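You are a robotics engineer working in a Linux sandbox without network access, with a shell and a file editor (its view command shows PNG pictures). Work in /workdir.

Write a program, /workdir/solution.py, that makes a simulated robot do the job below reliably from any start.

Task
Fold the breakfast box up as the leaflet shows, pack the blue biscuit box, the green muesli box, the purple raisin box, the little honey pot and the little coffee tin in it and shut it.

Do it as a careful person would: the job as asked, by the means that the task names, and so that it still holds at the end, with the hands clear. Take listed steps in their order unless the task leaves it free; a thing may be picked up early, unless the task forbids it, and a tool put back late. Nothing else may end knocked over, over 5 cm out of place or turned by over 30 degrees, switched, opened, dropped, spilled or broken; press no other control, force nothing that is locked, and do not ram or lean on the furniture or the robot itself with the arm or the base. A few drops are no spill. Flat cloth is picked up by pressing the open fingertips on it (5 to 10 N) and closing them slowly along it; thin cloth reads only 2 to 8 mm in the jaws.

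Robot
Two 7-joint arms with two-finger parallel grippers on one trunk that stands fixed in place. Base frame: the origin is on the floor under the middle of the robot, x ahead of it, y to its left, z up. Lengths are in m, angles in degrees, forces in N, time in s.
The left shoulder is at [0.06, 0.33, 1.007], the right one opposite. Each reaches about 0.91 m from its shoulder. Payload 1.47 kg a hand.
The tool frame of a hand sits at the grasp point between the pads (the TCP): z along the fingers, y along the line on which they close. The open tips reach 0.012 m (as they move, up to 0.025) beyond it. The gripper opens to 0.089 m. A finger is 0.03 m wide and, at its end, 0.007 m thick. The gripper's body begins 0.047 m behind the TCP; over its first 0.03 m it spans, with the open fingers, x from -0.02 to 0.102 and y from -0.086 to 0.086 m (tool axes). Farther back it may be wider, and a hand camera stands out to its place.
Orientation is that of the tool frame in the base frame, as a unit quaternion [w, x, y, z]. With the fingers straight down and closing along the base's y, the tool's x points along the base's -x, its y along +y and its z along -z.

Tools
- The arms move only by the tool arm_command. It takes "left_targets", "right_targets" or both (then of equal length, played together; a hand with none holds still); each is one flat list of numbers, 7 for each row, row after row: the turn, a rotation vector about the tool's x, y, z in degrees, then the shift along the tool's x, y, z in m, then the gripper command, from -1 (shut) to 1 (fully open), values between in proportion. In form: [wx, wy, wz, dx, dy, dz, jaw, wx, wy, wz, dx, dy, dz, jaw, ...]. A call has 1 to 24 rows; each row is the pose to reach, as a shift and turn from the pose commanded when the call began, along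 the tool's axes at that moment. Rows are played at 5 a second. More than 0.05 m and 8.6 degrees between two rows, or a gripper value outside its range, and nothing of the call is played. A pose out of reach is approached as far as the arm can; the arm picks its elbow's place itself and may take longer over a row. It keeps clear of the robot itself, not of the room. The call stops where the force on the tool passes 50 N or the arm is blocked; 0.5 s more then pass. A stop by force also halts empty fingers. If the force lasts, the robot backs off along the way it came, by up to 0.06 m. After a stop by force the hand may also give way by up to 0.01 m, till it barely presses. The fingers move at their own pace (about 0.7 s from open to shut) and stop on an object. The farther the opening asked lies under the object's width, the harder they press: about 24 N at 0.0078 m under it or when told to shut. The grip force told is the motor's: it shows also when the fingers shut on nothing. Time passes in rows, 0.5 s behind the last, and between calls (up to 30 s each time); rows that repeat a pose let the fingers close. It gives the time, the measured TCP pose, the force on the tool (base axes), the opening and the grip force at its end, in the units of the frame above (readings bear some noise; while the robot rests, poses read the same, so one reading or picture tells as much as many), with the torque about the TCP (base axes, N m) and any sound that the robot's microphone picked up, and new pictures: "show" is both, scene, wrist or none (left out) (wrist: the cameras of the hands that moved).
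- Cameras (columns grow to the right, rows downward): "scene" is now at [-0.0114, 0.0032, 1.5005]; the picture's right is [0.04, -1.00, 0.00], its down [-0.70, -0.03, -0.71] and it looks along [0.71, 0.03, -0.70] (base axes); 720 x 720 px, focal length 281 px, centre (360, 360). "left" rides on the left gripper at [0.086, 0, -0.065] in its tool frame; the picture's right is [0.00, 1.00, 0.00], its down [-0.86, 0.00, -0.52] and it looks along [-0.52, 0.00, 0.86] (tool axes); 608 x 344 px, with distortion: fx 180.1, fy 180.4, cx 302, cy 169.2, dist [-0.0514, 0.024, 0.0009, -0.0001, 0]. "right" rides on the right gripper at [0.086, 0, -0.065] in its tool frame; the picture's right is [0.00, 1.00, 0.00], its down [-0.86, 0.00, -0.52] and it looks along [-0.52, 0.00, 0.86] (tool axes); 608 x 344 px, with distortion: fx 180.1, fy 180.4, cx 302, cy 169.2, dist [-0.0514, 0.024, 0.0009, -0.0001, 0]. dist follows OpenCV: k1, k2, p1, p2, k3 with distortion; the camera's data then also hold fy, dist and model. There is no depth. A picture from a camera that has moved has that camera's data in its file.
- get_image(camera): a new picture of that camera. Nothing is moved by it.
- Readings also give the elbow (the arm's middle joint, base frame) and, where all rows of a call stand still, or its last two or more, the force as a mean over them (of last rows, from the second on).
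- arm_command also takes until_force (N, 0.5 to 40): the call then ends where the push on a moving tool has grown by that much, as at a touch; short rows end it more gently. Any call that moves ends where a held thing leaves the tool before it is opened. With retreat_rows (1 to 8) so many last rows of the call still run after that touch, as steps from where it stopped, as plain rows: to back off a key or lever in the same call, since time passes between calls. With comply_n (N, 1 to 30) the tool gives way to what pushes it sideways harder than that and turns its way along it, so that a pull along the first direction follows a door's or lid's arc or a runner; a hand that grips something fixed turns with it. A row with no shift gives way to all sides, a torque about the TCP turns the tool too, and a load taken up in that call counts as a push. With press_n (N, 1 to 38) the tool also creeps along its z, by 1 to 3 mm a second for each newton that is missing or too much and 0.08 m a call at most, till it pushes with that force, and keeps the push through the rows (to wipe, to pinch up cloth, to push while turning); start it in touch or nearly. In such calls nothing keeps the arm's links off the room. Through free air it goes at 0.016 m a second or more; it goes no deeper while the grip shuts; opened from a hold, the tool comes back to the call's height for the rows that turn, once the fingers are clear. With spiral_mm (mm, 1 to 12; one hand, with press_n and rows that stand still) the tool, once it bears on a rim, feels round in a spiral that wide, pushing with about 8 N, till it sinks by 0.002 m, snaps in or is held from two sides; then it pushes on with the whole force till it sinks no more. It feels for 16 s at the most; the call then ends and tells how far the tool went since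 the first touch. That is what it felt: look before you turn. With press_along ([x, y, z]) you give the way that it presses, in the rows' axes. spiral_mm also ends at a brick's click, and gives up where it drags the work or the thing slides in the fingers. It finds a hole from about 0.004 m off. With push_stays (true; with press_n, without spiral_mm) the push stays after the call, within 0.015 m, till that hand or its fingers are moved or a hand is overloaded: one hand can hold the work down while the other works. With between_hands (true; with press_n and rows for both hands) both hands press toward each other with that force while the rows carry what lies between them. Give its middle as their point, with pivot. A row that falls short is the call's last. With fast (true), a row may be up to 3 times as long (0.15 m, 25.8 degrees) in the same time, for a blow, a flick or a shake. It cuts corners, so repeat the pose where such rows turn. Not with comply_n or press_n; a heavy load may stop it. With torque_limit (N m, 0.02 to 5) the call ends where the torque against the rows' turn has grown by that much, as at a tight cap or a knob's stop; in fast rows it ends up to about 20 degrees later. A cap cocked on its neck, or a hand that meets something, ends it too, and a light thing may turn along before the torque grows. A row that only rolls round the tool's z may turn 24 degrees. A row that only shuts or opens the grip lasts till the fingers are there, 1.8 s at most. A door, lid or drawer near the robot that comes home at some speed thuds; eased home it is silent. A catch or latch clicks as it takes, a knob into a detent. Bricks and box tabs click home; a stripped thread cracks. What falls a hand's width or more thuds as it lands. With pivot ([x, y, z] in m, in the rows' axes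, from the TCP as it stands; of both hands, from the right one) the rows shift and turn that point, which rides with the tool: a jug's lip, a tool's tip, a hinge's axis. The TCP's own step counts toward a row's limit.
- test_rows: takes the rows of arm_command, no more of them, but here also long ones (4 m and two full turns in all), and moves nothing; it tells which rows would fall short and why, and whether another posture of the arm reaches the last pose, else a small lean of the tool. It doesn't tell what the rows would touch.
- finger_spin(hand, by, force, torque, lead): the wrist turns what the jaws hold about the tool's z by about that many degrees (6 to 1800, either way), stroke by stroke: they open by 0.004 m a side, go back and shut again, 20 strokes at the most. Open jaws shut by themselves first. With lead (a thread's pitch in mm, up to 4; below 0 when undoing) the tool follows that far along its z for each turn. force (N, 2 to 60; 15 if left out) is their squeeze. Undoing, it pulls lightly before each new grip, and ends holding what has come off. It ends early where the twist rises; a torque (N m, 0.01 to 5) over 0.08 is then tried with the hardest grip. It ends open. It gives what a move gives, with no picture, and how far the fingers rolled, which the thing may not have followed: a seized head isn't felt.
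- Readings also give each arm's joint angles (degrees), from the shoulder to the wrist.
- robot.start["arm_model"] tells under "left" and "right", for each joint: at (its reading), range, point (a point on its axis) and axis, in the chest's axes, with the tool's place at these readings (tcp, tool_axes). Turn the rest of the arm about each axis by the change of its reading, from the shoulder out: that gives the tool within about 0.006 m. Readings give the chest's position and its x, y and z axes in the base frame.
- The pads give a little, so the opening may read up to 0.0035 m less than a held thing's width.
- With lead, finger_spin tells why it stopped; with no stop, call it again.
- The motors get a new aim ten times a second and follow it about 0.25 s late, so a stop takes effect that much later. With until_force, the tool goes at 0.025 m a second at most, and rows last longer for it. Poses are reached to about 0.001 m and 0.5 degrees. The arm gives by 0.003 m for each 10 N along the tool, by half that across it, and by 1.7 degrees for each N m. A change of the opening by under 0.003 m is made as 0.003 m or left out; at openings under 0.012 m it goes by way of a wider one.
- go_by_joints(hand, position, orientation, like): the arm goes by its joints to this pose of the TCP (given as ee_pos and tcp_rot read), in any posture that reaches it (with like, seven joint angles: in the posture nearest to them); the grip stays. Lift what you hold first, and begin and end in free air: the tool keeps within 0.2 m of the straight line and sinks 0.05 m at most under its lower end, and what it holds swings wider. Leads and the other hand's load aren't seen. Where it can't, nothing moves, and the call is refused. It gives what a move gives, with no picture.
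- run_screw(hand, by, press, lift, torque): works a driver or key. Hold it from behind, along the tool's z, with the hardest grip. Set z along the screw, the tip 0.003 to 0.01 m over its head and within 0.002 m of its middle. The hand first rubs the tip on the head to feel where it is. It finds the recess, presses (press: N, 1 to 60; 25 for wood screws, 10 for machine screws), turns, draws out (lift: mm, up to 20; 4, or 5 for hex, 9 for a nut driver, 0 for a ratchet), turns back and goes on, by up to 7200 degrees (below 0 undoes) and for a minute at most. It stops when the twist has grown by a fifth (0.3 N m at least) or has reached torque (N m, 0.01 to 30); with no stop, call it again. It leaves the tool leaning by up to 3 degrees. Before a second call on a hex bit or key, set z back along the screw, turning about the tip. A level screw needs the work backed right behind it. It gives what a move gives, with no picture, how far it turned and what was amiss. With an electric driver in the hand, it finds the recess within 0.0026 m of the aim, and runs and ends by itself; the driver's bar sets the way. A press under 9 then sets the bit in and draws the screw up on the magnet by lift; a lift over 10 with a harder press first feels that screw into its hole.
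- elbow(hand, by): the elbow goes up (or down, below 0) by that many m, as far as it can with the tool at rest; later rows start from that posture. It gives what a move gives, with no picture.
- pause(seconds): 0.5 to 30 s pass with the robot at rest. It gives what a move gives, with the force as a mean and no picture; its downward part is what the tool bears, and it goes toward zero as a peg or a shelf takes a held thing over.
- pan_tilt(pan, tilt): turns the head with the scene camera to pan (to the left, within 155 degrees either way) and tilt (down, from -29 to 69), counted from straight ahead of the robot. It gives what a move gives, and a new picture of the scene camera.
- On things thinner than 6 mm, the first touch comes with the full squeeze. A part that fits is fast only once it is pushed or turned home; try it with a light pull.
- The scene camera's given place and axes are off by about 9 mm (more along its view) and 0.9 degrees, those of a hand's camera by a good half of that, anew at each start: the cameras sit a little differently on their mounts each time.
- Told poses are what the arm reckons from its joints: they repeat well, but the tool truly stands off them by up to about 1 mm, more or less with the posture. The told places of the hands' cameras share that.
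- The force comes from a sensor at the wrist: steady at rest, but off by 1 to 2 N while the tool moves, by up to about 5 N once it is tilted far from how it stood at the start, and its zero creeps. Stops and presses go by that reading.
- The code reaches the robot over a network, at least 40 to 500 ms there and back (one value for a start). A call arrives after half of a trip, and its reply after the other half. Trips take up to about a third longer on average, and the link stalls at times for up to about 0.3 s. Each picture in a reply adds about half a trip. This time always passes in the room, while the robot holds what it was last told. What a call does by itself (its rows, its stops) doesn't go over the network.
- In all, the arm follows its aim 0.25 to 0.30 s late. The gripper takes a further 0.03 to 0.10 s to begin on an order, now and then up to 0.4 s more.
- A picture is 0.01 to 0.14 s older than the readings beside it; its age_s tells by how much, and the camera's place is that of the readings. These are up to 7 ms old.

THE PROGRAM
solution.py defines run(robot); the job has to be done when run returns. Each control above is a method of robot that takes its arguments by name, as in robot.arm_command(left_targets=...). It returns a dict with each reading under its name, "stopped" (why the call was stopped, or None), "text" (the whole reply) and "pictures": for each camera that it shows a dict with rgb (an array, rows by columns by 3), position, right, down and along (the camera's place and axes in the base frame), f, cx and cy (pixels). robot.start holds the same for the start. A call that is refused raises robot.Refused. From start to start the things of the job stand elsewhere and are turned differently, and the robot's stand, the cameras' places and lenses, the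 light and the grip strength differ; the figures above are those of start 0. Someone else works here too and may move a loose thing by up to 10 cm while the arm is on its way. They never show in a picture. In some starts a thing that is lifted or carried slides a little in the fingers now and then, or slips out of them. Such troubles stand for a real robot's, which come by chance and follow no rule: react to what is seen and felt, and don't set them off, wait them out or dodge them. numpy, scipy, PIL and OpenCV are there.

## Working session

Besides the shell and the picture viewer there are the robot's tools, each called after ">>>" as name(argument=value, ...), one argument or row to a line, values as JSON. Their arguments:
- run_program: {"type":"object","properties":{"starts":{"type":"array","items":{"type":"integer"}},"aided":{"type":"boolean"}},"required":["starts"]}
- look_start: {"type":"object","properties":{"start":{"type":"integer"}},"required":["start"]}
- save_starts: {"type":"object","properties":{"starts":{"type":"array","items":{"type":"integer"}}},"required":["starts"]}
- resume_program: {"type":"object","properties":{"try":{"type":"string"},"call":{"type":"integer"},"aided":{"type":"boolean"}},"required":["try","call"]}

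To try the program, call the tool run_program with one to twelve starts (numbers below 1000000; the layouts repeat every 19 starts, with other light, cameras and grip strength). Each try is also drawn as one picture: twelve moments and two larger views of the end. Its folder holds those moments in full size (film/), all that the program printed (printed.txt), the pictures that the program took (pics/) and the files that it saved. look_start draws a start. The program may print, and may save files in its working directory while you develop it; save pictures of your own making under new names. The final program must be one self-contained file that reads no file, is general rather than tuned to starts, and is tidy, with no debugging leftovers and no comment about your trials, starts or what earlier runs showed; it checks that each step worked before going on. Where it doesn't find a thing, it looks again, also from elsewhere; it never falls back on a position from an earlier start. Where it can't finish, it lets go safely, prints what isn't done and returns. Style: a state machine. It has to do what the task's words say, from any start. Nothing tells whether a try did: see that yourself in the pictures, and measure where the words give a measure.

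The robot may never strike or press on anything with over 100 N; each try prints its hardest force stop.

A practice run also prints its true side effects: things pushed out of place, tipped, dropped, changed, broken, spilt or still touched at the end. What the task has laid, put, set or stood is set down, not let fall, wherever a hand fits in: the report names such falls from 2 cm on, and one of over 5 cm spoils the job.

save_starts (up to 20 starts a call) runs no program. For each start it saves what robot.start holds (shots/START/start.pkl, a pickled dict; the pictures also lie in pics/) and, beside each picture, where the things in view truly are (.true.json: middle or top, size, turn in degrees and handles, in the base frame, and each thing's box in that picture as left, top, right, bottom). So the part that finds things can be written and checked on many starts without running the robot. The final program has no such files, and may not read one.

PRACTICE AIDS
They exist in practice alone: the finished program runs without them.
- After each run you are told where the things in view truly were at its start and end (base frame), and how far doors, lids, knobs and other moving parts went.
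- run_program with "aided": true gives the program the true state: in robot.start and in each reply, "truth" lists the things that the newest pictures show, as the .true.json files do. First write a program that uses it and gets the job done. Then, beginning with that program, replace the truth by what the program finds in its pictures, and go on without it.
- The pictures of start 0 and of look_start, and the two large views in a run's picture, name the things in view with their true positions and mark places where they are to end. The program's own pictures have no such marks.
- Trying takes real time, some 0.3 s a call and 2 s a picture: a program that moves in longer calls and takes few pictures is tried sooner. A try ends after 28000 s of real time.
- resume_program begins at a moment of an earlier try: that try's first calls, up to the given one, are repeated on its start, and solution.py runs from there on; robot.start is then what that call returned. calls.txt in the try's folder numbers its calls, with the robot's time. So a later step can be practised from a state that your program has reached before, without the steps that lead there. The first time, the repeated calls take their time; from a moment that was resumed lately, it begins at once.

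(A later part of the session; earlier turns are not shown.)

```bash
cd /workdir && for s in 158 160 169 201; do echo == $s; grep -n -i -B4 -A3 click runs/064_start$s/log.txt | cut -c1-260; tail -22 runs/064_start$s/log.txt | cut -c1-220; done; sed -n 1,80p dev/harness.py
```

```text
== 158
251-225 go_home>travel l(-235,462,221) F(0,-1,0) w89 q[-21,-45,0,153,0,72,-21] box(-1,-1,3;-1,0)
252-226 searching_views>head_views pic:scene
253-227 work>travel r(30,-62,86) F(-1,-1,-1) w0 q[11,25,15,104,-8,52,29]
254-228 front_wall>work r(30,-62,57) F(-1,-1,-1) w0 q[11,28,14,106,-9,48,30]
255:229 front_wall>work r(33,-60,53) F(-10,-4,24) w0 q[12,29,14,105,-9,47,30] box(1,-0,2;-1,0) FW=90 IW=92 WT=87  ## heard: click, click
256-230 work>pause l(-235,461,221) F(0,0,0) w89 q[-21,-45,1,153,0,72,-21] r(33,-60,53) F(-9,-4,24) w0 q[12,29,14,105,-9,47,30] IW=90 WT=89
257-231 front_wall>work r(30,-62,57) F(-1,-1,-1) w0 q[12,28,14,106,-9,48,30]
258-232 front_wall>work r(31,-63,85) F(-1,-1,-1) w0 q[11,25,15,104,-8,51,29]
222 go_home>travel l(-234,458,221) F(0,0,0) w89 q[-19,-45,-1,153,-1,72,-19]
== front_wall at 222 t=617 real=1203 cpu=34
223 view_of_box>travel l(-44,40,208) F(0,0,0) w89 q[-4,11,47,111,-20,54,53]
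224 look_at_box>view_of_box pic:left
   box [ 0.54 -0.04] 0.6 err [0.9 1.5] 0.6 FW=89/90 WT=87/76 IW=90/103 rS=90/89 rfE=92/90 lS=89/89 lfE=98/90
225 go_home>travel l(-235,462,221) F(0,-1,0) w89 q[-21,-45,0,153,0,72,-21] box(-1,-1,3;-1,0)
226 searching_views>head_views pic:scene
227 work>travel r(30,-62,86) F(-1,-1,-1) w0 q[11,25,15,104,-8,52,29]
228 front_wall>work r(30,-62,57) F(-1,-1,-1) w0 q[11,28,14,106,-9,48,30]
229 front_wall>work r(33,-60,53) F(-10,-4,24) w0 q[12,29,14,105,-9,47,30] box(1,-0,2;-1,0) FW=90 IW=92 WT=87  ## heard: click, click
230 work>pause l(-235,461,221) F(0,0,0) w89 q[-21,-45,1,153,0,72,-21] r(33,-60,53) F(-9,-4,24) w0 q[12,29,14,105,-9,47,30] IW=90 WT=89
231 front_wall>work r(30,-62,57) F(-1,-1,-1) w0 q[12,28,14,106,-9,48,30]
232 front_wall>work r(31,-63,85) F(-1,-1,-1) w0 q[11,25,15,104,-8,51,29]
== front_wall at 232 t=640 real=1242 cpu=38
233 view_of_box>travel r(-44,39,209) F(-1,-1,-1) w89 q[21,8,19,111,-13,52,47]
234 view_of_box>travel r(-45,40,210) F(-1,-1,-1) w89 q[22,8,19,111,-13,53,47]
235 look_at_box>view_of_box pic:right
   box [ 0.54  -0.041] 0.4 err [-0.2 -0.7] 0.4 FW=89/89 WT=87/89 IW=81/90 rS=89/89 rfE=99/90 lS=91/89 lfE=93/90
236 go_home>travel r(-242,-378,222) F(-1,-1,-1) w89 q[-0,-47,-16,152,-12,74,-8] box(0,1,3;-0,0)
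237 searching_views>head_views pic:scene
stopped
end t=649 real=1260 cpu=42
== 160
219-194 searching_views>head_views pic:scene
220-195 work>travel r(31,-61,87) F(0,-1,0) w0 q[11,15,9,118,-3,47,22]
221-196 work>travel r(31,-60,85) F(0,-1,0) w0 q[11,16,9,117,-3,47,21]
222-197 front_wall>work r(30,-61,58) F(0,0,0) w0 q[12,19,8,119,-4,43,22]
223:198 front_wall>work r(32,-59,52) F(-9,-3,24) w0 q[12,20,8,119,-4,42,22] FW=90 IW=94 lfE=91 WT=85  ## heard: click, click
224-199 work>pause l(-204,520,219) F(0,1,0) w89 q[6,-49,-22,153,-17,74,-4] r(32,-59,52) F(-8,-2,24) w0 q[12,20,8,119,-4,42,22] IW=91 WT=88
225-200 front_wall>work r(30,-61,58) F(0,0,0) w0 q[12,19,8,119,-4,43,22]
226-201 front_wall>work r(30,-61,85) F(0,0,0) w0 q[11,16,9,118,-3,47,21]
== front_wall at 189 t=547 real=1076 cpu=31
190 view_of_box>travel r(-44,41,211) F(0,0,0) w88 q[9,-4,27,125,-6,50,40]
191 look_at_box>view_of_box pic:right
   box [ 0.507 -0.099] 0.4 err [-1.   0.9] 0.4 FW=90/90 WT=87/75 IW=89/104 rS=89/88 rfE=82/90 rbE=84/88 lS=91/89 lfE=97/90
192 go_home>travel r(-208,-320,221) F(0,0,0) w88 q[-6,-45,-12,152,-9,73,-12]
193 go_home>travel r(-209,-319,220) F(0,-1,0) w88 q[-6,-46,-12,153,-9,73,-12]
194 searching_views>head_views pic:scene
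195 work>travel r(31,-61,87) F(0,-1,0) w0 q[11,15,9,118,-3,47,22]
196 work>travel r(31,-60,85) F(0,-1,0) w0 q[11,16,9,117,-3,47,21]
197 front_wall>work r(30,-61,58) F(0,0,0) w0 q[12,19,8,119,-4,43,22]
198 front_wall>work r(32,-59,52) F(-9,-3,24) w0 q[12,20,8,119,-4,42,22] FW=90 IW=94 lfE=91 WT=85  ## heard: click, click
199 work>pause l(-204,520,219) F(0,1,0) w89 q[6,-49,-22,153,-17,74,-4] r(32,-59,52) F(-8,-2,24) w0 q[12,20,8,119,-4,42,22] IW=91 WT=88
200 front_wall>work r(30,-61,58) F(0,0,0) w0 q[12,19,8,119,-4,43,22]
201 front_wall>work r(30,-61,85) F(0,0,0) w0 q[11,16,9,118,-3,47,21]
== front_wall at 201 t=571 real=1118 cpu=34
202 view_of_box>travel r(-45,40,210) F(0,-1,0) w89 q[20,-4,16,124,-8,50,40]
203 look_at_box>view_of_box pic:right
   box [ 0.508 -0.099] 0.4 err [-0.5  0.7] 0.4 FW=90/89 WT=88/88 IW=88/91 rS=89/89 rfE=99/90 rbE=84/88 lS=92/89 lfE=98/90
204 go_home>travel r(-209,-320,221) F(0,0,0) w89 q[3,-47,-18,152,-14,74,-6]
205 searching_views>head_views pic:scene
stopped
end t=578 real=1133 cpu=38
== 169
243-216 searching_views>head_views pic:scene
244-217 work>travel r(30,-58,87) F(0,0,0) w0 q[3,14,18,121,-5,46,24]
245-218 work>travel r(30,-61,85) F(0,0,0) w0 q[3,13,17,122,-6,46,25]
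246-219 front_wall>work r(30,-61,57) F(-1,0,0) w0 q[4,16,17,123,-7,42,26]
247:220 front_wall>work r(32,-59,52) F(-9,-1,25) w0 q[4,18,16,122,-8,41,26] FW=90 IW=94 WT=85  ## heard: click, click
248-221 work>pause l(-194,520,220) F(1,0,0) w89 q[10,-49,-24,152,-18,75,-2] r(32,-59,52) F(-8,-2,25) w0 q[4,18,16,122,-8,41,26] IW=91 WT=88
249-222 front_wall>work r(30,-61,58) F(0,0,0) w0 q[4,16,16,123,-7,42,26]
250-223 front_wall>work r(30,-62,84) F(0,0,0) w0 q[4,13,17,122,-6,46,25]
212 go_home>travel l(-192,518,220) F(1,0,0) w89 q[10,-49,-24,152,-18,75,-2]
== front_wall at 212 t=600 real=1149 cpu=33
213 view_of_box>travel r(-45,41,210) F(0,0,0) w89 q[-1,-7,38,127,-3,50,39]
214 look_at_box>view_of_box pic:right
   box [ 0.492 -0.101] -0.3 err [0.6 0.2] -0.3 FW=90/90 WT=87/76 IW=89/103 rS=89/88 rfE=83/90 lS=92/90 lfE=92/90
215 go_home>travel r(-189,-320,220) F(0,0,0) w89 q[-13,-44,-6,152,-4,72,-16] box(-1,-0,1;0,0)
216 searching_views>head_views pic:scene
217 work>travel r(30,-58,87) F(0,0,0) w0 q[3,14,18,121,-5,46,24]
218 work>travel r(30,-61,85) F(0,0,0) w0 q[3,13,17,122,-6,46,25]
219 front_wall>work r(30,-61,57) F(-1,0,0) w0 q[4,16,17,123,-7,42,26]
220 front_wall>work r(32,-59,52) F(-9,-1,25) w0 q[4,18,16,122,-8,41,26] FW=90 IW=94 WT=85  ## heard: click, click
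221 work>pause l(-194,520,220) F(1,0,0) w89 q[10,-49,-24,152,-18,75,-2] r(32,-59,52) F(-8,-2,25) w0 q[4,18,16,122,-8,41,26] IW=91 WT=88
222 front_wall>work r(30,-61,58) F(0,0,0) w0 q[4,16,16,123,-7,42,26]
223 front_wall>work r(30,-62,84) F(0,0,0) w0 q[4,13,17,122,-6,46,25]
== front_wall at 223 t=623 real=1187 cpu=37
224 view_of_box>travel r(-45,40,209) F(0,0,0) w89 q[12,-7,25,127,-6,49,41]
225 look_at_box>view_of_box pic:right
   box [ 0.492 -0.101] -0.4 err [ 0.7 -0.1] -0.4 FW=90/89 WT=87/88 IW=89/91 rS=89/89 rfE=82/90 lS=91/89 lfE=97/90
226 go_home>travel r(-191,-320,220) F(0,0,0) w89 q[-5,-46,-13,153,-10,73,-10]
227 searching_views>head_views pic:scene
stopped
end t=630 real=1205 cpu=41
== 201
193-174 work>pause l(-99,26,7) F(0,0,16) w3 q[14,28,28,119,-22,37,147] r(21,-64,14) F(0,-3,-1) w10 q[-7,36,35,108,-29,45,44] IW=109 rS=88 WT=71
194-175 front_wall>work r(20,-62,80) F(-1,-1,0) w30 q[-10,29,39,107,-22,52,40] box(2,-1,1;1,0) IW=102 WT=77
195-176 work>travel r(30,-60,85) F(-1,-1,1) w0 q[-9,30,39,104,-22,54,39]
196-177 front_wall>work r(30,-60,58) F(0,0,0) w0 q[-8,33,37,105,-24,51,40]
197:178 front_wall>work r(31,-58,52) F(-9,-4,23) w0 q[-7,33,36,105,-25,50,41] FW=90 IW=90 WT=90  ## heard: click, click
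198-179 work>pause l(-99,26,6) F(2,-1,14) w3 q[14,28,28,119,-22,37,147] r(31,-58,51) F(-9,-4,23) w0 q[-7,33,36,105,-25,50,41]
199-180 front_wall>work r(30,-61,58) F(-1,0,0) w0 q[-9,33,38,105,-25,51,42]
200-181 front_wall>work r(30,-60,86) F(0,-1,1) w0 q[-10,30,39,104,-23,54,40]
171 front_wall>work r(21,-58,10) F(0,4,5) w23 q[-7,36,35,108,-29,44,44] FW=89 IW=69 WT=92
172 work>pause l(-99,26,7) F(1,0,16) w3 q[14,28,28,119,-22,37,147] r(21,-59,10) F(-1,2,6) w21 q[-8,36,35,108,-29,44,44] box(2,-2,1;-0,0) IW=77 WT=87
173 front_wall>work r(20,-62,13) F(-3,1,-3) w17 q[-8,36,35,109,-29,44,44] box(2,-2,3;-0,1) IW=92 WT=77
174 work>pause l(-99,26,7) F(0,0,16) w3 q[14,28,28,119,-22,37,147] r(21,-64,14) F(0,-3,-1) w10 q[-7,36,35,108,-29,45,44] IW=109 rS=88 WT=71
175 front_wall>work r(20,-62,80) F(-1,-1,0) w30 q[-10,29,39,107,-22,52,40] box(2,-1,1;1,0) IW=102 WT=77
176 work>travel r(30,-60,85) F(-1,-1,1) w0 q[-9,30,39,104,-22,54,39]
177 front_wall>work r(30,-60,58) F(0,0,0) w0 q[-8,33,37,105,-24,51,40]
178 front_wall>work r(31,-58,52) F(-9,-4,23) w0 q[-7,33,36,105,-25,50,41] FW=90 IW=90 WT=90  ## heard: click, click
179 work>pause l(-99,26,6) F(2,-1,14) w3 q[14,28,28,119,-22,37,147] r(31,-58,51) F(-9,-4,23) w0 q[-7,33,36,105,-25,50,41]
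180 front_wall>work r(30,-61,58) F(-1,0,0) w0 q[-9,33,38,105,-25,51,42]
181 front_wall>work r(30,-60,86) F(0,-1,1) w0 q[-10,30,39,104,-23,54,40]
182 front_wall>work l(-101,27,7) F(0,0,-1) w3 q[14,28,28,119,-21,38,146] box(-0,-0,2;1,0)
183 front_wall>work l(-102,27,76) F(0,0,-1) w34 q[10,20,34,117,-15,47,142]
== front_wall at 183 t=562 real=1110 cpu=28
184 go_home>travel r(-237,-384,218) F(-1,0,0) w89 q[-33,-45,10,153,8,72,-28]
185 view_of_box>travel l(-44,39,210) F(0,0,0) w89 q[-3,11,46,110,-20,54,52]
186 look_at_box>view_of_box pic:left
   box [ 0.54 -0.04] -0.7 err [-0.7 -0.5] -0.7 FW=89/89 WT=88/90 IW=89/89 rS=89/89 rfE=98/90 lS=89/90 lfE=92/90
187 go_home>travel l(-246,455,220) F(0,0,-1) w89 q[-19,-45,-1,153,-1,72,-20]
188 searching_views>head_views pic:scene
stopped
end t=576 real=1133 cpu=31
import sys,pickle,time,traceback,numpy as np,glob,os
import main as M
from spy import Spy,SH
STATES=('sides','ears','front_wall','lid_edges','back_wall','packing','shutting')
NAME={'flap':'lid flap','right wing':'right lid wing','left wing':'left lid wing'}
class Stop(Exception): pass
def go(robot,resume=None,truth=False,stop=None,patch=None,state=None):
    """resume=(try, call)"""
    spy=Spy(robot,resume[1] if resume else 0); snaps={}; Job=M.Job; first=None
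    job=Job(spy); spy.job=job
    if resume:
        snaps={k:v for k,v in pickle.load(open(f'/workdir/runs/{resume[0]}/snaps.pkl','rb')).items() if k<=resume[1]}
        first,d,a,sp=pickle.loads(snaps[resume[1]]); job.__dict__.update(d); job.arms.__dict__.update(a); spy.truth={**sp,**spy.truth}
        job.places={next(t for t in M.THINGS if t.name==k.name):v for k,v in job.places.items()}; job.packed={t for t in M.THINGS if t.name in [k.name for k in job.packed]}
    first=state or first
    M.Job=lambda r:job
    def wrap(name):
        f=getattr(M,name)
        def g(job):
            if name==stop: raise Stop
            if spy.n not in snaps:
                a={k:v for k,v in job.arms.__dict__.items() if k!='robot'}; a['readings']={k:v for k,v in a['readings'].items() if k!='pictures'}
                snaps[spy.n]=pickle.dumps((name,{k:v for k,v in job.__dict__.items() if k not in('robot','arms')},a,spy.truth)); pickle.dump(snaps,open('snaps.pkl','wb'))
                print(f'== {name} at {spy.n} t={job.arms.readings["clock"]:.0f} real={time.time()-spy.t0:.0f} cpu={time.process_time():.0f}')
            return f(job)
        g.__name__=name; setattr(M,name,g)
    for n in STATES: wrap(n)
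    if first:
        def survey(job): return getattr(M,first)
        M.survey=survey
    lab=Job.look_at_box
    def look_at_box(self):
        before=(self.box,dict(self.angles),dict(self.expected),self.locked); v=lab(self); t=spy.truth.get('breakfast box')
        pickle.dump((before,self.box,self.angles,self.cameras,self.table.height),open(f'look_{spy.n:03d}.pkl','wb'))
        e=f' err {np.round((self.box.origin[:2]-t["centre"][:2])*1000,1)} {M.wrap(self.box.yaw-t["yaw"]):.1f}' if t else ''
        ta={n:spy.truth.get('breakfast box '+NAME.get(n,n),{}).get('now') for n in M.PANELS}
        e+=''.join(f' {SH[NAME.get(n,n)]}={self.angles[n]:.0f}/{a:.0f}' for n,a in ta.items() if a is not None and (n in before[2] or abs(a-self.angles[n])>4))
        print(f'   box {np.round(self.box.origin[:2],3)} {self.box.yaw:.1f}{e}'); return v
    ft=Job.feel_table
    def feel_table(self):
        h=ft(self); print(f'   table {h:.4f}'); return h
    Job.feel_table=feel_table
    Job.look_at_box=look_at_box
    if patch: patch(job)
    try: M.run(spy)
    except Stop: print('stopped')
    except Exception: print(traceback.format_exc())
    print(f'end t={job.arms.readings["clock"]:.0f} real={time.time()-spy.t0:.0f} cpu={time.process_time():.0f}')

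def first_look(job):
    def work(job,*a,**k):
        spy=job.robot
        for th in M.THINGS:
            t=spy.truth.get(th.name); p=job.places.get(th)
            print('  ',th.colour,'MISSING' if not p else 'no truth' if not t else f'{np.round((p.origin[:2]-t["centre"][:2])*1000)} {0 if th.round else M.wrap(p.yaw-t["yaw"],180):.0f}')
        pickle.dump((job.table,job.box,job.places,job.cameras),open('first.pkl','wb')); raise Stop
    type(job).work=work
def one_lid(job):
    job.tries['lid']=4
def spoil(*kinds):
    def patch(job):
        sp=M.shutting_plan
        def plan(box,angles):
            k=(kinds+('',)*9)[job.tries['lid']]
            M.HORN_WIDTH,M.HORN_INSIDE=(0.025,-0.038) if k=='jam' else (0.036,-0.029)
            p=sp(box,angles)
            if k=='open': p=p[:-6]+[M.stroke('right',[M.shifted(p[-7].paths['right'][-1],-0.07*box.axes[:,1])],0.01),M.stroke('left',[M.shifted(p[-7].paths['left'][-1],box.axes[:,1]*0.14+M.UP*0.05)],0.01)]
            if k=='outside': p=p[:-6]+[M.stroke('right',[M.shifted(p[-7].paths['right'][-1],-0.014*box.axes[:,1])],0.01),M.stroke('left',p[-5].paths['left'],0.005),M.stroke('right',[M.shifted(p[-7].paths['right'][-1],-0.07*box.axes[:,1])],0.01)]+p[-2:]
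            return p
        M.shutting_plan=plan
    return patch
def few(job):
    c=job.count
    M.Job_count=type(job).count
    type(job).count=lambda s,t,m:M.Job_count(s,t,2 if m==5 else m)
    M.MOST_TROUBLES=1
def fine(job):
    few(job)
    wp=M.wing_plan
    def plan(*a):
```

```bash
cd /workdir && sed -n 160,225p runs/063_start201/calls.txt | cut -c1-200; ls runs/063_start201/pics | sed -n 1,80p | tr '\n' ' '; sed -n 80,140p dev/harness.py; cat dev/spy.py
```

```text
160 488.5 s arm_command
161 490.0 s arm_command
162 491.3 s arm_command
163 496.2 s arm_command
164 501.0 s arm_command
165 506.7 s arm_command
166 508.5 s arm_command
167 512.4 s pause
168 517.9 s arm_command
169 521.4 s arm_command
170 525.6 s arm_command
171 531.3 s arm_command
172 533.6 s arm_command
173 538.6 s arm_command
174 545.5 s pause
175 547.8 s arm_command
176 554.6 s pause
177 557.3 s arm_command
178 560.4 s arm_command
179 563.9 s arm_command
180 565.1 s arm_command
181 569.1 s arm_command
182 570.5 s arm_command
183 574.5 s arm_command
184 574.9 s get_image
185 581.3 s arm_command
186 581.7 s get_image
187 587.0 s arm_command
188 588.4 s arm_command
189 591.5 s arm_command
190 593.3 s pause
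191 595.1 s arm_command
192 596.2 s arm_command
193 598.6 s arm_command
194 598.9 s get_image
195 605.7 s arm_command
196 606.0 s get_image
197 611.3 s arm_command
198 612.9 s arm_command
199 615.9 s arm_command
200 617.7 s pause
201 619.6 s arm_command
202 620.6 s arm_command
203 624.5 s arm_command
204 628.5 s arm_command
205 628.9 s get_image
206 635.6 s arm_command
207 636.0 s get_image
208 641.4 s arm_command
209 644.5 s arm_command
210 646.8 s arm_command
211 649.6 s arm_command
212 652.5 s arm_command
213 654.8 s arm_command
214 655.2 s get_image
215 658.8 s arm_command
216 659.1 s get_image
217 665.0 s arm_command
218 668.9 s arm_command
219 671.2 s arm_command
220 674.6 s arm_command
221 677.5 s arm_command
222 685.7 s arm_command
223 689.9 s arm_command
224 692.2 s arm_command
225 698.1 s pause
000_left.json 000_left.png 000_right.json 000_right.png 000_scene.json 000_scene.png 004_scene.json 004_scene.png 005_scene.json 005_scene.png 006_scene.json 006_scene.png 015_left.json 015_left.png 017_left.json 017_left.png 020_left.json 020_left.png 028_right.json 028_right.png 032_right.json 032_right.png 036_right.json 036_right.png 039_scene.json 039_scene.png 042_right.json 042_right.png 044_scene.json 044_scene.png 069_right.json 069_right.png 071_scene.json 071_scene.png 073_left.json 073_left.png 087_right.json 087_right.png 091_scene.json 091_scene.png 115_right.json 115_right.png 117_scene.json 117_scene.png 126_right.json 126_right.png 128_scene.json 128_scene.png 149_right.json 149_right.png 152_scene.json 152_scene.png 163_left.json 163_left.png 165_scene.json 165_scene.png 186_left.json 186_left.png 189_scene.json 189_scene.png 222_left.json 222_left.png 224_scene.json 224_scene.png 232_right.json 232_right.png 234_scene.json 234_scene.png 243_left.json 243_left.png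 245_scene.json 245_scene.png 252_right.json 252_right.png 254_scene.json 254_scene.png 270_right.json 270_right.png 272_scene.json 272_scene.png     def plan(*a):
        p=wp(*a); back=p[6].paths['right']
        return p[:6]+[M.stroke('right',[q]) for q in M.rows_through(back[0],back[1:-1],0.006)]+[M.stroke('right',[M.shifted(back[-2],z*M.UP)]) for z in (0.01,0.02,0.04,0.09)]+p[7:]
    M.wing_plan=plan
    w=type(job).work
    def work(s,*a,**k):
        w(s,*a,**k); raise Stop
    type(job).work=work

def stall(job):
    fp=M.front_plan
    def plan(box,angles):
        p=fp(box,angles)
        if job.tries['front wall']==0:
            i=next(i for i,m in enumerate(p) if m.wait==6)
            for k in (i,i+1):
                p[k]=p[k]._replace(paths={'right':[box.pose([0.02,-0.057,0.007 if k==i else 0.014],M.attitude(0),0.024)]*4})
        return p
    M.front_plan=plan; M.MOST_TROUBLES=2

def relock(job):
    t=job.robot.truth.get('breakfast box')
    if t and abs(t['centre'][0]-0.586)<0.002 and abs(t['centre'][1]-0.031)<0.002: return
    fp=M.front_plan
    def plan(box,angles):
        p=fp(box,angles)
        if job.tries['front wall']==0:
            i=next(i for i,m in enumerate(p) if m.grip==0.0115); p[i]=p[i]._replace(grip=0.05)
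        return p
    M.front_plan=plan
"""development wrapper: logs every call, keeps truth beside pictures, saves job states for resuming"""
import sys,pickle,json,numpy as np,traceback,time
from scipy.spatial.transform import Rotation as Rot
np.set_printoptions(suppress=True,precision=4,linewidth=200)
SH={'right side':'rS','left side':'lS','right front ear':'rfE','left front ear':'lfE','right back ear':'rbE','left back ear':'lbE','front wall':'FW','wall top':'WT','inner wall':'IW','back wall':'BW','lid':'LID','lid flap':'FL','left lid wing':'lW','right lid wing':'rW'}
class Spy:
    def __init__(s,robot,n=0):
        s._r=robot; s.start=robot.start; s.Refused=robot.Refused; s.n=n; s.job=None; s.ang={}; s.pb=None; s.truth={}; s.items={}
        s.log=open('log.txt','w',buffering=1); sys.stdout=s.log; s.np=0; s.t0=time.time()
        s._truth(robot.start)
    def _truth(s,r):
        for t in r.get('truth',[]): s.truth[t['name']]=t
    def __getattr__(s,name):
        if name.startswith('__'): raise AttributeError(name)
        f=getattr(s._r,name)
        def call(**kw):
            r=f(**kw); s.n+=1; s._truth(r); s._log(name,kw,r); return r
        return call
    def _log(s,name,kw,r):
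        import main as M
        fr=[f.name for f in traceback.extract_stack() if 'main.py' in f.filename and f.name not in ('run','command','play','move','move_both','note','<listcomp>','perform','picture','<genexpr>')]
        out=f'{s.n:3d} '+'>'.join(fr[-2:])
        box=getattr(s.job,'box',None) or M.Frame(0,0,0.74,0)
        f=lambda v,k=1:','.join(f'{x:.{k}f}' for x in v)
        hs=[h for h in ('left','right') if h+'_targets' in kw or kw.get('hand')==h or name=='pause']
        for h in hs:
            w,x,y,z=r[h+'_tcp_rot']; R=Rot.from_quat([x,y,z,w]).as_matrix(); wd=r[h+'_grip_width']
            tip=np.array(r[h+'_ee_pos'])+R[:,2]*M.tip_length(wd); q=r[h+'_joint angles']
            out+=f' {h[0]}({f(box.local(tip)*1000,0)}) F({f(box.axes.T@r[h+"_contact_force"],0)}) w{wd*1000:.0f}'.replace('-0,','0,').replace('-0)','0)')
            out+=f' q[{f(q,0)}]'
            if name=='elbow': out+=f' ELBOW {s.job.arms.elbow_lean(h):.0f}'
        T={t['name']:t for t in r.get('truth',[])}
        if 'breakfast box' in T:
            t=T['breakfast box']; d=box.local(t['centre'])*1000; dy=(t['yaw']-box.yaw+180)%360-180
            v=np.r_[d,dy,t['tilt']]
            if s.pb is None or np.abs(v-s.pb).max()>1.2: out+=f' box({f(d,0)};{dy:.0f},{t["tilt"]})'; s.pb=v
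        for k,t in sorted(T.items()):
            if 'moves' in t:
                k=SH[k[14:]]
                if abs(t['now']-s.ang.get(k,0))>1.5: out+=f' {k}={t["now"]:.0f}'; s.ang[k]=t['now']
            elif 'breakfast' not in k:
                c=np.array(t['centre']); o=s.items.get(k)
                if o is None: s.items[k]=c
                elif np.linalg.norm(c-o)>0.0025: out+=f' {k.split()[-2]}({f(box.local(c)*1000,0)};{(t["yaw"]-box.yaw+180)%360-180:.0f},{t.get("tilt")})'; s.items[k]=c
        known=('clock','left_','right_','chest','head pan','left joints allow','right joints allow','stops so far')
        extra=[l for l in r['text'].split('\n') if l and not l.startswith(known) and name!='get_image']
        extra=[l.replace('the force on the tool changed by as much as was asked; the commanded pose now lies on the row\'s line, as far along as the tool got','touch').replace('; the commanded pose is now the measured one','') for l in extra]
        if extra: out+='  ## '+' / '.join(extra)[:300]
        for cam,p in r.get('pictures',{}).items():
            out+=f' pic:{cam}'
            if s.truth: pickle.dump((cam,{k:v for k,v in p.items() if k!='rgb'},__import__('cv2').imencode('.png',p['rgb'])[1],dict(s.truth),list(T),fr),open(f'view_{s.n:03d}_{cam}.pkl','wb'))
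        print(out)
```

```bash
cd /workdir && cat src/d_job.py | sed -n 1,330p
```

```text
# ---------------------------------------------------------------- weighing plans

AMPLE = 0.012


def key_poses(poses, every=5):
    return poses[:-1:every] + poses[-1:]


def room_of(plan, table, needed=-np.inf):
    """The least margin, in m, that a plan leaves to the arms' limits, anything tall and the table's edge."""
    room = np.inf
    for move in plan:
        for hand, poses in move.paths.items():
            poses = key_poses(poses)
            room = min(room, comfort(hand, poses))
            for pose in poses:
                if room < needed:
                    return room
                balls = hand_balls(hand, pose)
                room = min(room, table.clearance(balls[:-3]) - 0.005)
                if tip_of(pose)[2] < table.height + 0.003:
                    room = min(room, balls[[0, 4], 0].min() - table.front + 0.008)
    return room


def best_plan(plans, room):
    """The first plan with ample room, or else the one with the most, if it has any."""
    most, best = 0.0, None
    for plan in plans:
        margin = room(plan, most)
        if margin >= AMPLE:
            return plan
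        if margin >= most:
            most, best = margin, plan
    return best


def swept_by(plan):
    """The balls that the hands fill while they carry out a plan."""
    return np.vstack([hand_balls(hand, pose)[:8] for move in plan for hand, poses in move.paths.items()
                      for pose in key_poses(poses, 2)])


def lies_at(thing, place, goal, distance):
    return (np.linalg.norm((place.origin - goal.origin)[:2]) < distance
            and (thing.round or abs(wrap(place.yaw - goal.yaw, 180)) < 12))


def frames_between(start, goal, swing, lead):
    """Frames from `start` to `goal`; with `lead` above 0 the slide comes before the turn, below 0 after it."""
    shift = goal.origin - start.origin
    count = int(4 + (1 + abs(lead)) * max(abs(swing) / 4, np.linalg.norm(shift) / 0.012))

    def timed(share, early):
        return np.clip(share * (1 + abs(lead)) - max(0, -early), 0, 1)

    return [start.moved(*(shift * timed(share, lead))[:2], swing * timed(share, -lead))
            for share in np.linspace(0, 1, count)]


# ---------------------------------------------------------------- the job

HEAD_TILT = 52
USUAL_TABLE_HEIGHT = 0.74
SIDE_UP = 68
OVER_WALL = 0.068
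PAD_GIVE = 0.0003


class Job:
    """What is known of the table, the box and the things, and the means to look at them and move them."""

    def __init__(self, robot):
        self.robot = robot
        self.arms = Arms(robot)
        self.cameras = {name: Camera(name) for name in ('scene', *SIDEWAYS)}
        self.table = None
        self.box = None
        self.angles = dict(FLAT)
        self.expected = {}
        self.places = {}
        self.packed = set()
        self.locked = False
        self.seen = False
        self.worker = None
        self.tries = Counter()

    def count(self, task, most):
        self.tries[task] += 1
        if self.tries[task] > most:
            raise GiveUp(f'no headway with the {task}')

    # ---- looking

    def picture(self, camera):
        return View(self.cameras[camera], self.robot.get_image(camera=camera)['pictures'][camera])

    def level(self):
        """A fingertip height that clears the box."""
        corners = np.vstack(panel_corners(self.angles) + panel_corners({**self.angles, **self.expected}))
        return self.table.height + max(0.075, corners[:, 2].max() + 0.035)

    def go_home(self, but=None):
        for hand in sorted(SIDEWAYS, key=lambda hand: -tip_of(self.arms.aim[hand])[2]):
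            if hand != but and np.linalg.norm(self.arms.aim[hand].tcp - Arms.home(hand).tcp) > 0.02:
                self.arms.travel(hand, Arms.home(hand), self.level() + 0.03)
                if self.arms.is_wound_up(hand):
                    self.arms.take_posture(hand)

    def head_views(self):
        """Pictures of the table with the hands out of the way: straight ahead first, then from aside."""
        self.go_home()
        yield self.picture('scene')
        for pan in (25, -25):
            self.arms.note(self.robot.pan_tilt(pan=pan, tilt=HEAD_TILT))
            view = self.picture('scene')
            self.arms.note(self.robot.pan_tilt(pan=0, tilt=HEAD_TILT))
            yield view

    def find_box(self):
        grid = Grid((0.2, -0.75), (1.1, 0.75), 0.005)
        for view in self.head_views():
            for angles in ({**self.angles, **self.expected}, self.angles):
                box = search_box(view, grid, self.table.height, angles, self.box)
                if box:
                    self.box, _ = fit_box([view], box, angles)
                    return view
        raise Trouble('the box is nowhere to be seen')

    def looking_height(self):
        """It clears the box; the wings of the raised lid are in the picture only from higher up."""
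        least = 0.32 if any('wing' in name for name in self.expected) else 0.21
        return max(least, self.level() - self.table.height + 0.02)

    def view_of_box(self, hand, camera, height):
        """A picture from above the box, or as near to that as the hand gets."""
        middle = self.box.world([0.0, 0.04, 0.0])
        inward = unit((shoulder(hand) - middle) * [1, 1, 0]) @ self.box.axes
        plans = ([travel(hand, looking_pose(self.box, ([0.0, 0.04, 0.0] + inward * back)[:2], camera, height))]
                 for back in np.arange(0, 0.3, 0.02))
        plan = best_plan(plans, self.room)
        if not plan:
            return None
        self.arms.travel(hand, plan[0].paths[hand][0], self.level() + 0.03)
        return self.picture(hand)

    def look_at_box(self):
        """Finds the box's frame and the angles of the creases that were worked on last."""
        height = self.looking_height()
        sprung = ['back wall'] if self.locked else ['right side', 'left side']
        sprung += ['lid', 'flap'] if self.angles['lid'] else []
        likely = {**{name: self.angles[name] for name in sprung}, **self.expected}
        for _ in range(3):
            hand, camera = max(product(SIDEWAYS, (0, 180)), key=lambda choice: self.room(
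                [travel(choice[0], looking_pose(self.box, (0.0, 0.04), choice[1], height))]))
            self.go_home(but=hand)
            view = self.view_of_box(hand, camera, height)
            if view:
                box, _ = max((fit_box([view], self.box, {**self.angles, **change}) for change in (likely, {})),
                             key=lambda fit: fit[1])
                angles = fit_angles(view, box, self.angles, likely)
                box, share = fit_box([view], box, angles, spans=(0.005, 0.003))
                if share > 0.55:
                    self.box, self.angles, self.expected = box, angles, {}
                    return view
            self.find_box()
        raise Trouble('the box does not look as it should')

    def searching_views(self):
        """Pictures from the head, then from each hand over the box and over its half of the table."""
        yield from self.head_views()
        for hand, camera in product(SIDEWAYS, (0, 180) if self.locked else ()):
            self.go_home(but=hand)
            if view := self.view_of_box(hand, camera, self.looking_height()):
                yield view
        for hand, y in product(SIDEWAYS, (0.42, 0.15)):
            spots = (Frame(x, y * SIDEWAYS[hand], self.table.height, 0.0) for x in (0.58, 0.5, 0.42))
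            plan = best_plan(([travel(hand, looking_pose(spot, (0.0, 0.0), 0, 0.26))] for spot in spots), self.room)
            if plan:
                self.go_home(but=hand)
                self.arms.travel(hand, plan[0].paths[hand][0], self.level() + 0.03)
                yield self.picture(hand)

    def spot(self, view, thing, grid, floor, allowed=True):
        """Looks for a thing away from the places of the others."""
        for other, place in self.places.items():
            if other != thing:
                allowed = allowed & (np.linalg.norm(grid.points(floor) - place.origin, axis=-1) > 0.03)
        return find_thing(view, thing, grid, floor, allowed)

    def unplaced(self):
        return [thing for thing in THINGS if thing not in self.places]

    def look_into_box(self, view, things):
        grid = Grid(self.box.origin - 0.16, self.box.origin + 0.16, 0.001)
        inside = (np.abs(self.box.local(grid.points(0))[..., :2]) < (0.09, 0.05)).all(axis=-1)
        for thing in things:
            if place := self.spot(view, thing, grid, self.table.height + CARD, inside):
                self.places[thing] = place
                self.packed.add(thing)

    def look_over_table(self, view, known):
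        """A place that is known stays as it is while the picture agrees with it or the box hides it."""
        grid = Grid((0.28, -0.7), (1.0, 0.7), 0.002)
        points = grid.points(self.table.height)
        allowed = (points[..., 0] > self.table.front - 0.01) & (Table.grid.look_up(self.table.free, points) > 0.012)
        if self.locked:
            allowed &= (np.abs(self.box.local(points)[..., :2]) > (0.11, 0.075)).any(axis=-1)
        for thing in self.unplaced():
            place, old = self.spot(view, thing, grid, self.table.height, allowed), known.get(thing)
            if old and (lies_at(thing, place, old, 0.012) if place else self.box_hides(view, thing, old)):
                place = old
            if place:
                self.places[thing] = place
                self.packed.discard(thing)

    def box_hides(self, view, thing, place):
        """Whether the box stands between the camera and a part of the thing's top."""
        top = place.world([(x * thing.length, y * thing.width, thing.height) for x in (-0.4, 0.4) for y in (-0.4, 0.4)])
        return (first_hit(fold_up(self.angles), self.box.local(view.eye()), self.box.local(top)) < 1).any()

    def look_for_things(self, from_above):
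        """Sees which things lie in the box and where the others are."""
        loose = {thing: place for thing, place in self.places.items() if thing not in self.packed}
        self.places = {}
        if self.locked:
            self.look_into_box(from_above, [thing for thing in THINGS if thing not in loose])
        views = self.searching_views()
        while self.unplaced() and (view := next(views, None)):
            if self.locked and view.camera.on_hand:
                self.look_into_box(view, self.unplaced())
            self.look_over_table(view, loose)

    def look_closely(self, hand, thing):
        """Corrects a thing's place from where the hand is, or else from higher up; tells whether it may be there."""
        known, pose = self.places[thing], self.arms.aim[hand]
        grid = Grid(known.origin - 0.12, known.origin + 0.12, 0.0008)
        for higher in (False, True):
            if higher:
                self.arms.move(hand, [shifted(pose, 0.08 * UP + 0.04 * unit(shoulder(hand) - pose.tcp))] * 3)
            view = self.picture(hand)
            place = self.spot(view, thing, grid, known.origin[2])
            hidden = self.box_hides(view, thing, place or known)
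            if place and not hidden:
                self.places[thing] = place
                return True
        return hidden

    def look(self):
        """Sees what has changed and leaves both hands at home, so that neither is in the other's way."""
        if not self.seen:
            view = self.look_at_box()
            if self.angles['back wall'] + self.angles['lid'] < 115:
                self.look_for_things(view)
            self.go_home()
            self.seen = True

    def is_shut(self):
        return self.angles['back wall'] > 78 and self.angles['lid'] > 80

    def feel_table(self):
        """The table's height, by a touch on the middle of the blank."""
        plans = ([travel(hand, self.box.pose([0.0, 0.0, 0.05], attitude(camera)))]
                 for hand, camera in product(SIDEWAYS, (0, 90, -90, 180)))
        plan = best_plan(plans, self.room)
        if not plan:
            raise Trouble('no hand gets at the blank')
        (hand, (above,)), = plan[0].paths.items()
        self.perform(plan)
        if not self.arms.feel(hand, shifted(above, -0.09 * UP), 3):
            raise Trouble('the table is not where it seemed to be')
        self.arms.bear(hand, [self.arms.aim[hand]], 8, 0.004)
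        height = tip_of(self.arms.measured(hand)._replace(width=0.0))[2] - CARD + PAD_GIVE
        self.arms.move(hand, [above], 0.02)
        return height

    # ---- moving

    def room(self, plan, needed=-np.inf):
        return room_of(plan, self.table, needed)

    def room_to_carry(self, thing, box, plan, needed=-np.inf):
        """The margin of a carrying plan, also to the box at `box` and, for the load, to the table's edge."""
        room = self.room(plan, needed)
        if room < needed:
            return room
        (hand, poses), = plan[3].paths.items()
        path = rows_through(poses[0], poses, 0.025)
        tips = np.array([tip_of(pose) for pose in path])
        balls = [hand_balls(hand, pose)[:-3] for pose in path]
        room = min(room, comfort(hand, poses), self.table.clearance(np.vstack(balls)) - 0.005)
        walls = box_balls(box, self.angles)
        walls = walls[walls[:, 2] > self.table.height + 0.012]
        if not len(walls):
            return room
        if thing in self.packed:
            return min(room, gap_between(np.vstack(balls), walls) + 0.008)
        low = tips[tips[:, 2] < self.table.height + CARRY_HEIGHT + 0.015]
        balls.append(np.column_stack([low, np.full(len(low), thing.length / 2 + 0.003)]))
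        nearest = min(self.table.front + 0.015, tips[0, 0] - AMPLE)
        return min(room, gap_between(np.vstack(balls), walls), tips[:, 0].min() - nearest)

    def perform(self, plan):
        self.seen = False
        arms = self.arms
        for move in plan:
            (hand, poses), *_ = move.paths.items()
            self.worker = hand
            if move.kind == 'travel':
                near = np.linalg.norm((poses[0].tcp - arms.aim[hand].tcp)[:2]) < 0.03
                arms.travel(hand, poses[0], 0.0 if near else self.level())
            elif move.kind == 'feel':
                if arms.feel(hand, poses[0], 5):
                    raise Trouble(f'something is in the way of the {hand} hand')
            elif move.kind == 'bear':
                arms.bear(hand, poses, move.force, move.step)
            elif move.kind == 'together':
                arms.move_both(move.paths['left'], move.paths['right'], move.step)
            else:
                arms.move(hand, poses, move.step)
            if move.wait:
                arms.pause(move.wait)
            if move.grip and not max(0.001, move.grip - 0.0045) < arms.width(hand) < move.grip + 0.003:
                raise Trouble(f'the {hand} hand has not got hold')

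    def set_down(self, hand, opened):
        """Lowers the load till it rests and lets it go, unless it comes to rest much too high."""
        arms = self.arms
        arms.feel(hand, shifted(opened, -0.005 * UP)._replace(width=arms.aim[hand].width), 2.5)
```

```bash
cd /workdir && sed -n 190,400p src/a_base.py; sed -n 330,470p src/d_job.py
```

```text
    return rows


def swing_through(hand, start, goal):
    """Poses from `start` to `goal` that roll the wrist the way its range allows."""
    (side, lean), (goal_side, goal_lean) = split_attitude(start.axes), split_attitude(goal.axes)
    swing = wrap(goal_side - side)
    swing += 360 * np.round((roll(hand, goal) - roll(hand, start) - swing) / 360)
    tip = tip_of(start._replace(width=goal.width))
    shift = tip_of(goal) - tip
    count = int(1 + max((abs(swing) + np.linalg.norm(goal_lean - lean)) / 7.9, np.linalg.norm(shift) / 0.1))
    return [pose_at(tip + shift * share,
                    turn(lean + (goal_lean - lean) * share) @ attitude(side + swing * share), goal.width)
            for share in np.linspace(0, 1, count + 1)[1:]]


class Arms:
    """Moves the hands through absolute poses and keeps the newest readings."""

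    def __init__(self, robot):
        self.robot = robot
        self.readings = dict(robot.start)
        self.aim = {hand: self.measured(hand) for hand in SIDEWAYS}
        self.carrying = None
        self.clicks = 0

    def measured(self, hand):
        w, x, y, z = self.readings[hand + '_tcp_rot']
        return Pose(np.array(self.readings[hand + '_ee_pos']),
                    Rotation.from_quat([x, y, z, w]).as_matrix(), self.width(hand))

    def width(self, hand):
        return min(self.readings[hand + '_grip_width'], OPEN)

    def force(self, hand):
        return np.array(self.readings[hand + '_contact_force'])

    def elbow_lean(self, hand):
        """How far the elbow is swung aside from its highest place."""
        along = unit(wrist_of(self.measured(hand)) - shoulder(hand))
        bend, highest = (unit(np.cross(along, way)) for way in (self.readings[hand + '_elbow'] - shoulder(hand), UP))
        return np.degrees(np.arccos(np.clip(bend @ highest, -1, 1)))

    def is_wound_up(self, hand):
        """Whether the joints of an arm at home are far from the posture that leaves them room both ways."""
        return np.abs(np.subtract(self.readings[hand + '_joint angles'], HOME_JOINTS)).max() > 40

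    def note(self, reply):
        self.readings.update(reply)
        self.clicks += sum(line.count('click') for line in reply['text'].splitlines() if line.startswith('heard'))
        return reply

    def pause(self, seconds):
        self.note(self.robot.pause(seconds=seconds))

    def aim_at_measured(self, hand):
        self.aim[hand] = self.measured(hand)._replace(width=self.aim[hand].width)

    def command(self, rows, **options):
        """One call with a list of poses for each hand; gives the reason of a stop."""
        targets = {}
        for hand, poses in rows.items():
            tcp, axes, _ = self.aim[hand]
            targets[hand + '_targets'] = [
                float(value) for pose in poses
                for value in (*turn_vector(axes.T @ pose.axes), *(axes.T @ (pose.tcp - tcp)),
                              np.clip(2 * pose.width / OPEN - 1, -1, 1))]
        reply = self.note(self.robot.arm_command(**targets, show='none', **options))
        for hand, poses in rows.items():
            self.aim[hand] = poses[-1]
        short = re.search(r'\w+ hand out of reach', reply['text'])
        if 'is now the measured' in reply['text']:
            for hand in SIDEWAYS:
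                self.aim_at_measured(hand)
        elif reply['stopped'] or short:
            for hand in rows:
                self.aim_at_measured(hand)
        if short and not reply['stopped']:
            raise Trouble('the ' + short.group())
        if self.carrying and 'left the' in (reply['stopped'] or ''):
            lost, self.carrying = self.carrying, None
            raise Trouble(f'the {lost} slipped out of the fingers')
        return reply['stopped']

    def play(self, rows):
        """Plays rows to their end. A card that springs out of the fingers only interrupts them."""
        interruptions = 0
        while any(rows.values()):
            before = dict(self.aim)
            count = min(24, max(map(len, rows.values())))
            part = {hand: (poses + [poses[-1] if poses else before[hand]] * count)[:count]
                    for hand, poses in rows.items()}
            stop = self.command(part)
            if not stop:
                rows = {hand: poses[count:] for hand, poses in rows.items()}
                continue
            interruptions += 1
            if 'left the' not in stop or interruptions > 8:
                raise Trouble(stop)
            row = re.search(r'row (\d+)', stop)
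            done = min(int(row.group(1)), count) - 1 if row else count - 1
            rest = {hand: rows.get(hand, [])[done:] or [part.get(hand, [before[hand]])[-1]] for hand in SIDEWAYS}
            rows = {hand: rows_through(self.aim[hand], poses[:1], 0.04) + poses[1:] for hand, poses in rest.items()}

    def move(self, hand, poses, step=0.04):
        self.play({hand: rows_through(self.aim[hand], poses, step)})

    def move_both(self, left, right, step=0.01):
        """Both hands in step, through pairs of poses."""
        rows = {'left': [], 'right': []}
        last = dict(self.aim)
        for pair in zip(left, right):
            pieces = {hand: rows_through(last[hand], [goal], step) for hand, goal in zip(rows, pair)}
            count = max(map(len, pieces.values()))
            for hand, piece in pieces.items():
                rows[hand] += piece + piece[-1:] * (count - len(piece))
                last[hand] = piece[-1]
        self.play(rows)

    def route(self, hand, goal, level):
        """Up to fingertip height `level`, across, and down to the goal, with a rest at each corner."""
        start = self.aim[hand]
        above_start, above_goal = (within_reach(hand, shifted(pose, UP * max(0.0, level - tip_of(pose)[2])))
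                                   for pose in (start, goal))
        poses = [above_start] * 2 if above_start.tcp[2] > start.tcp[2] + 0.002 else []
        poses += swing_through(hand, above_start, above_goal) + [above_goal]
        return poses + [goal] * 2 if above_goal.tcp[2] > goal.tcp[2] + 0.002 else poses

    def travel(self, hand, goal, level):
        """Goes through free air, keeps the elbow up and makes sure that the hand has arrived."""
        self.move(hand, self.route(hand, goal, level), 0.045)
        if self.elbow_lean(hand) > 25:
            self.note(self.robot.elbow(hand=hand, by=0.3))
        for _ in range(2):
            if is_near(self.measured(hand), goal, 0.0018, 1.2):
                return
            self.aim_at_measured(hand)
            self.move(hand, [goal] * 2)
        if not is_near(self.measured(hand), goal, 0.003, 3):
            self.aim_at_measured(hand)
            raise Trouble(f'the {hand} hand does not get to its place')

    def feel(self, hand, goal, force):
        """Goes slowly toward the goal; tells whether the hand met something on the way."""
        distance = np.linalg.norm(goal.tcp - self.aim[hand].tcp)
        rows = rows_through(self.aim[hand], [goal], max(0.004, distance / 23))
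        return bool(self.command({hand: rows}, until_force=force))

    def bear(self, hand, poses, force, step):
        """Comes down at the first pose till it presses with this force, and keeps that depth through the others."""
        unloaded, push = self.force(hand)[2], force
        for _ in range(6):
            self.move(hand, [pressing(hand, poses[0], push)] * 2, 0.004)
            missing = force - (self.force(hand)[2] - unloaded)
            if abs(missing) < 0.8 + 0.12 * force:
                break
            push += 0.8 * missing
        if missing > 0.8 * force:
            raise Trouble(f'the {hand} hand finds nothing to press on')
        self.move(hand, [pressing(hand, pose, push) for pose in poses[1:]], step)

    @staticmethod
    def home(hand):
        """A pose beside the robot, out of the head camera's sight of the table."""
        return pose_at(np.array([0.3, 0.42 * SIDEWAYS[hand], 0.96]), attitude(0), OPEN)

    def take_posture(self, hand):
        """Goes home by the joints, with the elbow up."""
        goal = self.home(hand)
        x, y, z, w = Rotation.from_matrix(goal.axes).as_quat()
        try:
            self.note(self.robot.go_by_joints(
                hand=hand, position=goal.tcp.tolist(), orientation=[float(w), float(x), float(y), float(z)],
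                like=HOME_JOINTS))
            self.aim[hand] = goal._replace(width=self.aim[hand].width)
        except self.robot.Refused:
            self.travel(hand, goal, 0.0)


        arms.feel(hand, shifted(opened, -0.005 * UP)._replace(width=arms.aim[hand].width), 2.5)
        if arms.measured(hand).tcp[2] > opened.tcp[2] + 0.025:
            return False
        arms.carrying = None
        opened = arms.aim[hand]._replace(width=opened.width)
        arms.move(hand, [opened] * 3 + [within_reach(hand, shifted(opened, 0.08 * UP))], 0.02)
        return True

    def carry(self, thing, plan):
        """Carries out a carrying plan; where the thing cannot be set down, it is taken back."""
        (hand, (opened,)), = plan[4].paths.items()
        del self.places[thing]
        self.perform(plan[:3])
        self.arms.carrying = thing.name
        self.perform(plan[3:4])
        if not self.set_down(hand, opened):
            self.arms.move(hand, plan[3].paths[hand][::-1], 0.025)
            self.set_down(hand, plan[1].paths[hand][0])
            raise Trouble(f'something is in the way of the {thing.name}')

    def move_thing(self, thing, plans):
        """Looks at a thing from near by and carries it by the best of `plans(place)`; tells whether there was one."""
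        looked_from = None
        for looks in range(4):
            place = self.places[thing]
            plan = best_plan(plans(place), lambda plan, needed: self.room_to_carry(thing, self.box, plan, needed))
            if not plan:
                return looks > 0
            (hand, (pose,)), = plan[0].paths.items()
            self.go_home(but=hand)
            if looks == 3 or looked_from and looked_from[0] == hand and is_near(pose, looked_from[1], 0.012, 15):
                break
            self.count(thing.name, 30)
            self.perform(plan[:1])
            looked_from = hand, pose
            if not self.look_closely(hand, thing):
                del self.places[thing]
                raise Trouble(f'the {thing.name} is not where it was')
        self.carry(thing, plan)
        return True

    def grips(self, thing, place, box=None, upright=False):
        """The hands and attitudes that can take a thing beside the others and the box, the plainest first."""
        others = [thing_balls(other, at) for other, at in self.places.items() if other != thing]
        others = np.vstack(others + ([box_balls(box, self.angles)] if box else []) + [np.zeros((1, 4))])
        cameras = range(0, 360, 30) if thing.round else (90, -90) if upright else (90, -90, 0, 180)
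        hands = sorted(SIDEWAYS, key=lambda hand: np.linalg.norm(place.origin - shoulder(hand)))
        for hand, lean in product(hands, (0,) if upright else (0, 15, -15, 30, -30)):
            for camera in sorted(cameras, key=lambda camera: abs(
                    roll(hand, gripping(thing, place, attitude(camera))) + 40)):
                axes = attitude(camera, lean, camera)
                plan = taking_plan(hand, thing, place, axes)
                if self.room(plan, 0) >= 0 and gap_between(swept_by(plan), others) > -0.005:
                    yield hand, camera, axes

    def park(self, thing, zone):
        """Puts a thing aside, out of `zone` and of the place where the box is worked on; tells whether it can."""
        station = self.station()
        later = np.array([(*station.world([x, y, 0]), 0.1) for x in (-0.14, 0, 0.14)
                          for y in np.arange(-0.16, 0.33, 0.06)]
                         + [(*self.box.toward(station, share).origin, 0.3) for share in (0, 0.5, 1)])
        others = np.array([at.origin for other, at in self.places.items() if other != thing]).reshape(-1, 3)
        bare = cv2.erode(self.table.bare.astype(np.uint8), disc(0.06 / Table.grid.cell))

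        def plans(place):
            spots = [np.array([x, y, self.table.height]) for x in np.arange(0.36, 0.8, 0.03)
                     for y in np.arange(-0.54, 0.55, 0.03)]
            spots = [spot for spot in spots if Table.grid.look_up(bare, spot)
                     and (np.linalg.norm(others - spot, axis=1) > 0.105).all()
                     and gap_between(np.array([[*spot, 0.045]]), zone) > 0.01]
            spots.sort(key=lambda spot: np.linalg.norm(spot - place.origin)
                       - 20 * min(0.0, gap_between(np.array([[*spot, 0.045]]), later)))
            grips = [grip for _, of_hand in groupby(self.grips(thing, place, self.box), key=lambda grip: grip[0])
                     for grip in islice(of_hand, 4)]
            for spot, (hand, _, axes), swing in product(spots[:80], grips, (0, 40, -40, 80, -80)):
                goal = Frame(*spot, place.yaw + swing)
                if any(self.room(taking_plan(hand, thing, goal, attitude(camera)), AMPLE) >= AMPLE
                       for camera in (90, -90)):
                    yield carrying_plan(hand, thing, place, axes, [goal.moved(dz=CARRY_HEIGHT)], goal)

        return self.move_thing(thing, plans)

    def clear(self, zone):
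        """Parks a thing that lies in the zone; tells whether the zone was clear already."""
        for thing, place in self.places.items():
            if thing not in self.packed and gap_between(thing_balls(thing, place), zone) < 0.008:
                if not self.park(thing, zone):
                    raise Trouble(f'there is no way to move the {thing.name}')
                return False
        return True

    def station(self):
        """The box's frame at which both hands get at it best: lengthwise ahead, with the lid to the left."""
        return Frame(max(0.49, self.table.front + 0.125), -0.1, self.table.height, 0.0)

    def swept_by_box(self, frames):
        outline = box_balls(Frame(0, 0, 0, 0), self.angles)[::3]
        return np.vstack([np.column_stack([frame.world(outline[:, :3]), outline[:, 3]]) for frame in frames])

    def leg(self, start, goal):
        """A plan that steers the box from `start` to `goal` by a wall that stands, and the frames on the way.

        A blank that is still flat is dragged a part of the way.
        """
        walls = [FRONT_WALL] if self.locked else []
        if self.angles['back wall'] < 20:
            walls += [side_wall(sign) for sign, side in SIDE_NAME.items() if self.angles[side + ' side'] > SIDE_UP]

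        def steerings():
            nearest = wrap(goal.yaw - start.yaw)
            needed = min(0.015, self.table.clearance(self.swept_by_box([start])) - 0.002)
            for swing, lead in product((nearest, nearest - 360 * np.sign(nearest)), (0, 1, -1)):
                frames = frames_between(start, goal, swing, lead)
                if abs(swing) < 240 and self.table.clearance(self.swept_by_box(frames[2:])) > needed:
                    for wall, hand, camera in product(walls, SIDEWAYS, (1, -1)):
                        yield steering_plan(hand, start, wall, camera, frames, 0.028), frames

        def drags():
            shift = goal.origin - start.origin
            shift *= 0.06 / max(0.06, np.linalg.norm(shift))
            for y, hand, camera in product((0.0, 0.1, 0.18, -0.1), SIDEWAYS, (0, 90, 180, -90)):
                yield (dragging_plan(hand, start, (0.0, y), camera, shift),
                       [start.moved(*(shift * share)[:2]) for share in (0, 0.5, 1)])

        return best_plan(steerings() if walls else drags(), lambda leg, needed: self.room(leg[0], needed))

    def first_of_two_legs(self, goal):
        """A leg to a frame halfway round, from which another one leads to `goal`."""
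        nearest = wrap(goal.yaw - self.box.yaw)
        for swing, spot in product((nearest, nearest - 360 * np.sign(nearest)), (goal, self.box, self.station())):
            halfway = Frame(*spot.origin, self.box.yaw + swing / 2)
            if abs(swing) > 20 and self.leg(halfway, goal) and (leg := self.leg(self.box, halfway)):
                return leg
        return None

    def bring_box(self, room_at, yaws, near):
        """Takes the box toward another frame, near `near`, with ample `room_at(frame)`; tells whether there is one."""
        x, y, z = self.station().origin
        goals = [Frame(x + dx, y + dy, z, yaw) for dx in (0, 0.02, -0.02, 0.04, 0.06, 0.08)
                 for dy in (0, 0.03, -0.03, 0.06, -0.06, 0.1, -0.1, 0.14, 0.18) for yaw in yaws]
        goals = [goal for goal in goals
```

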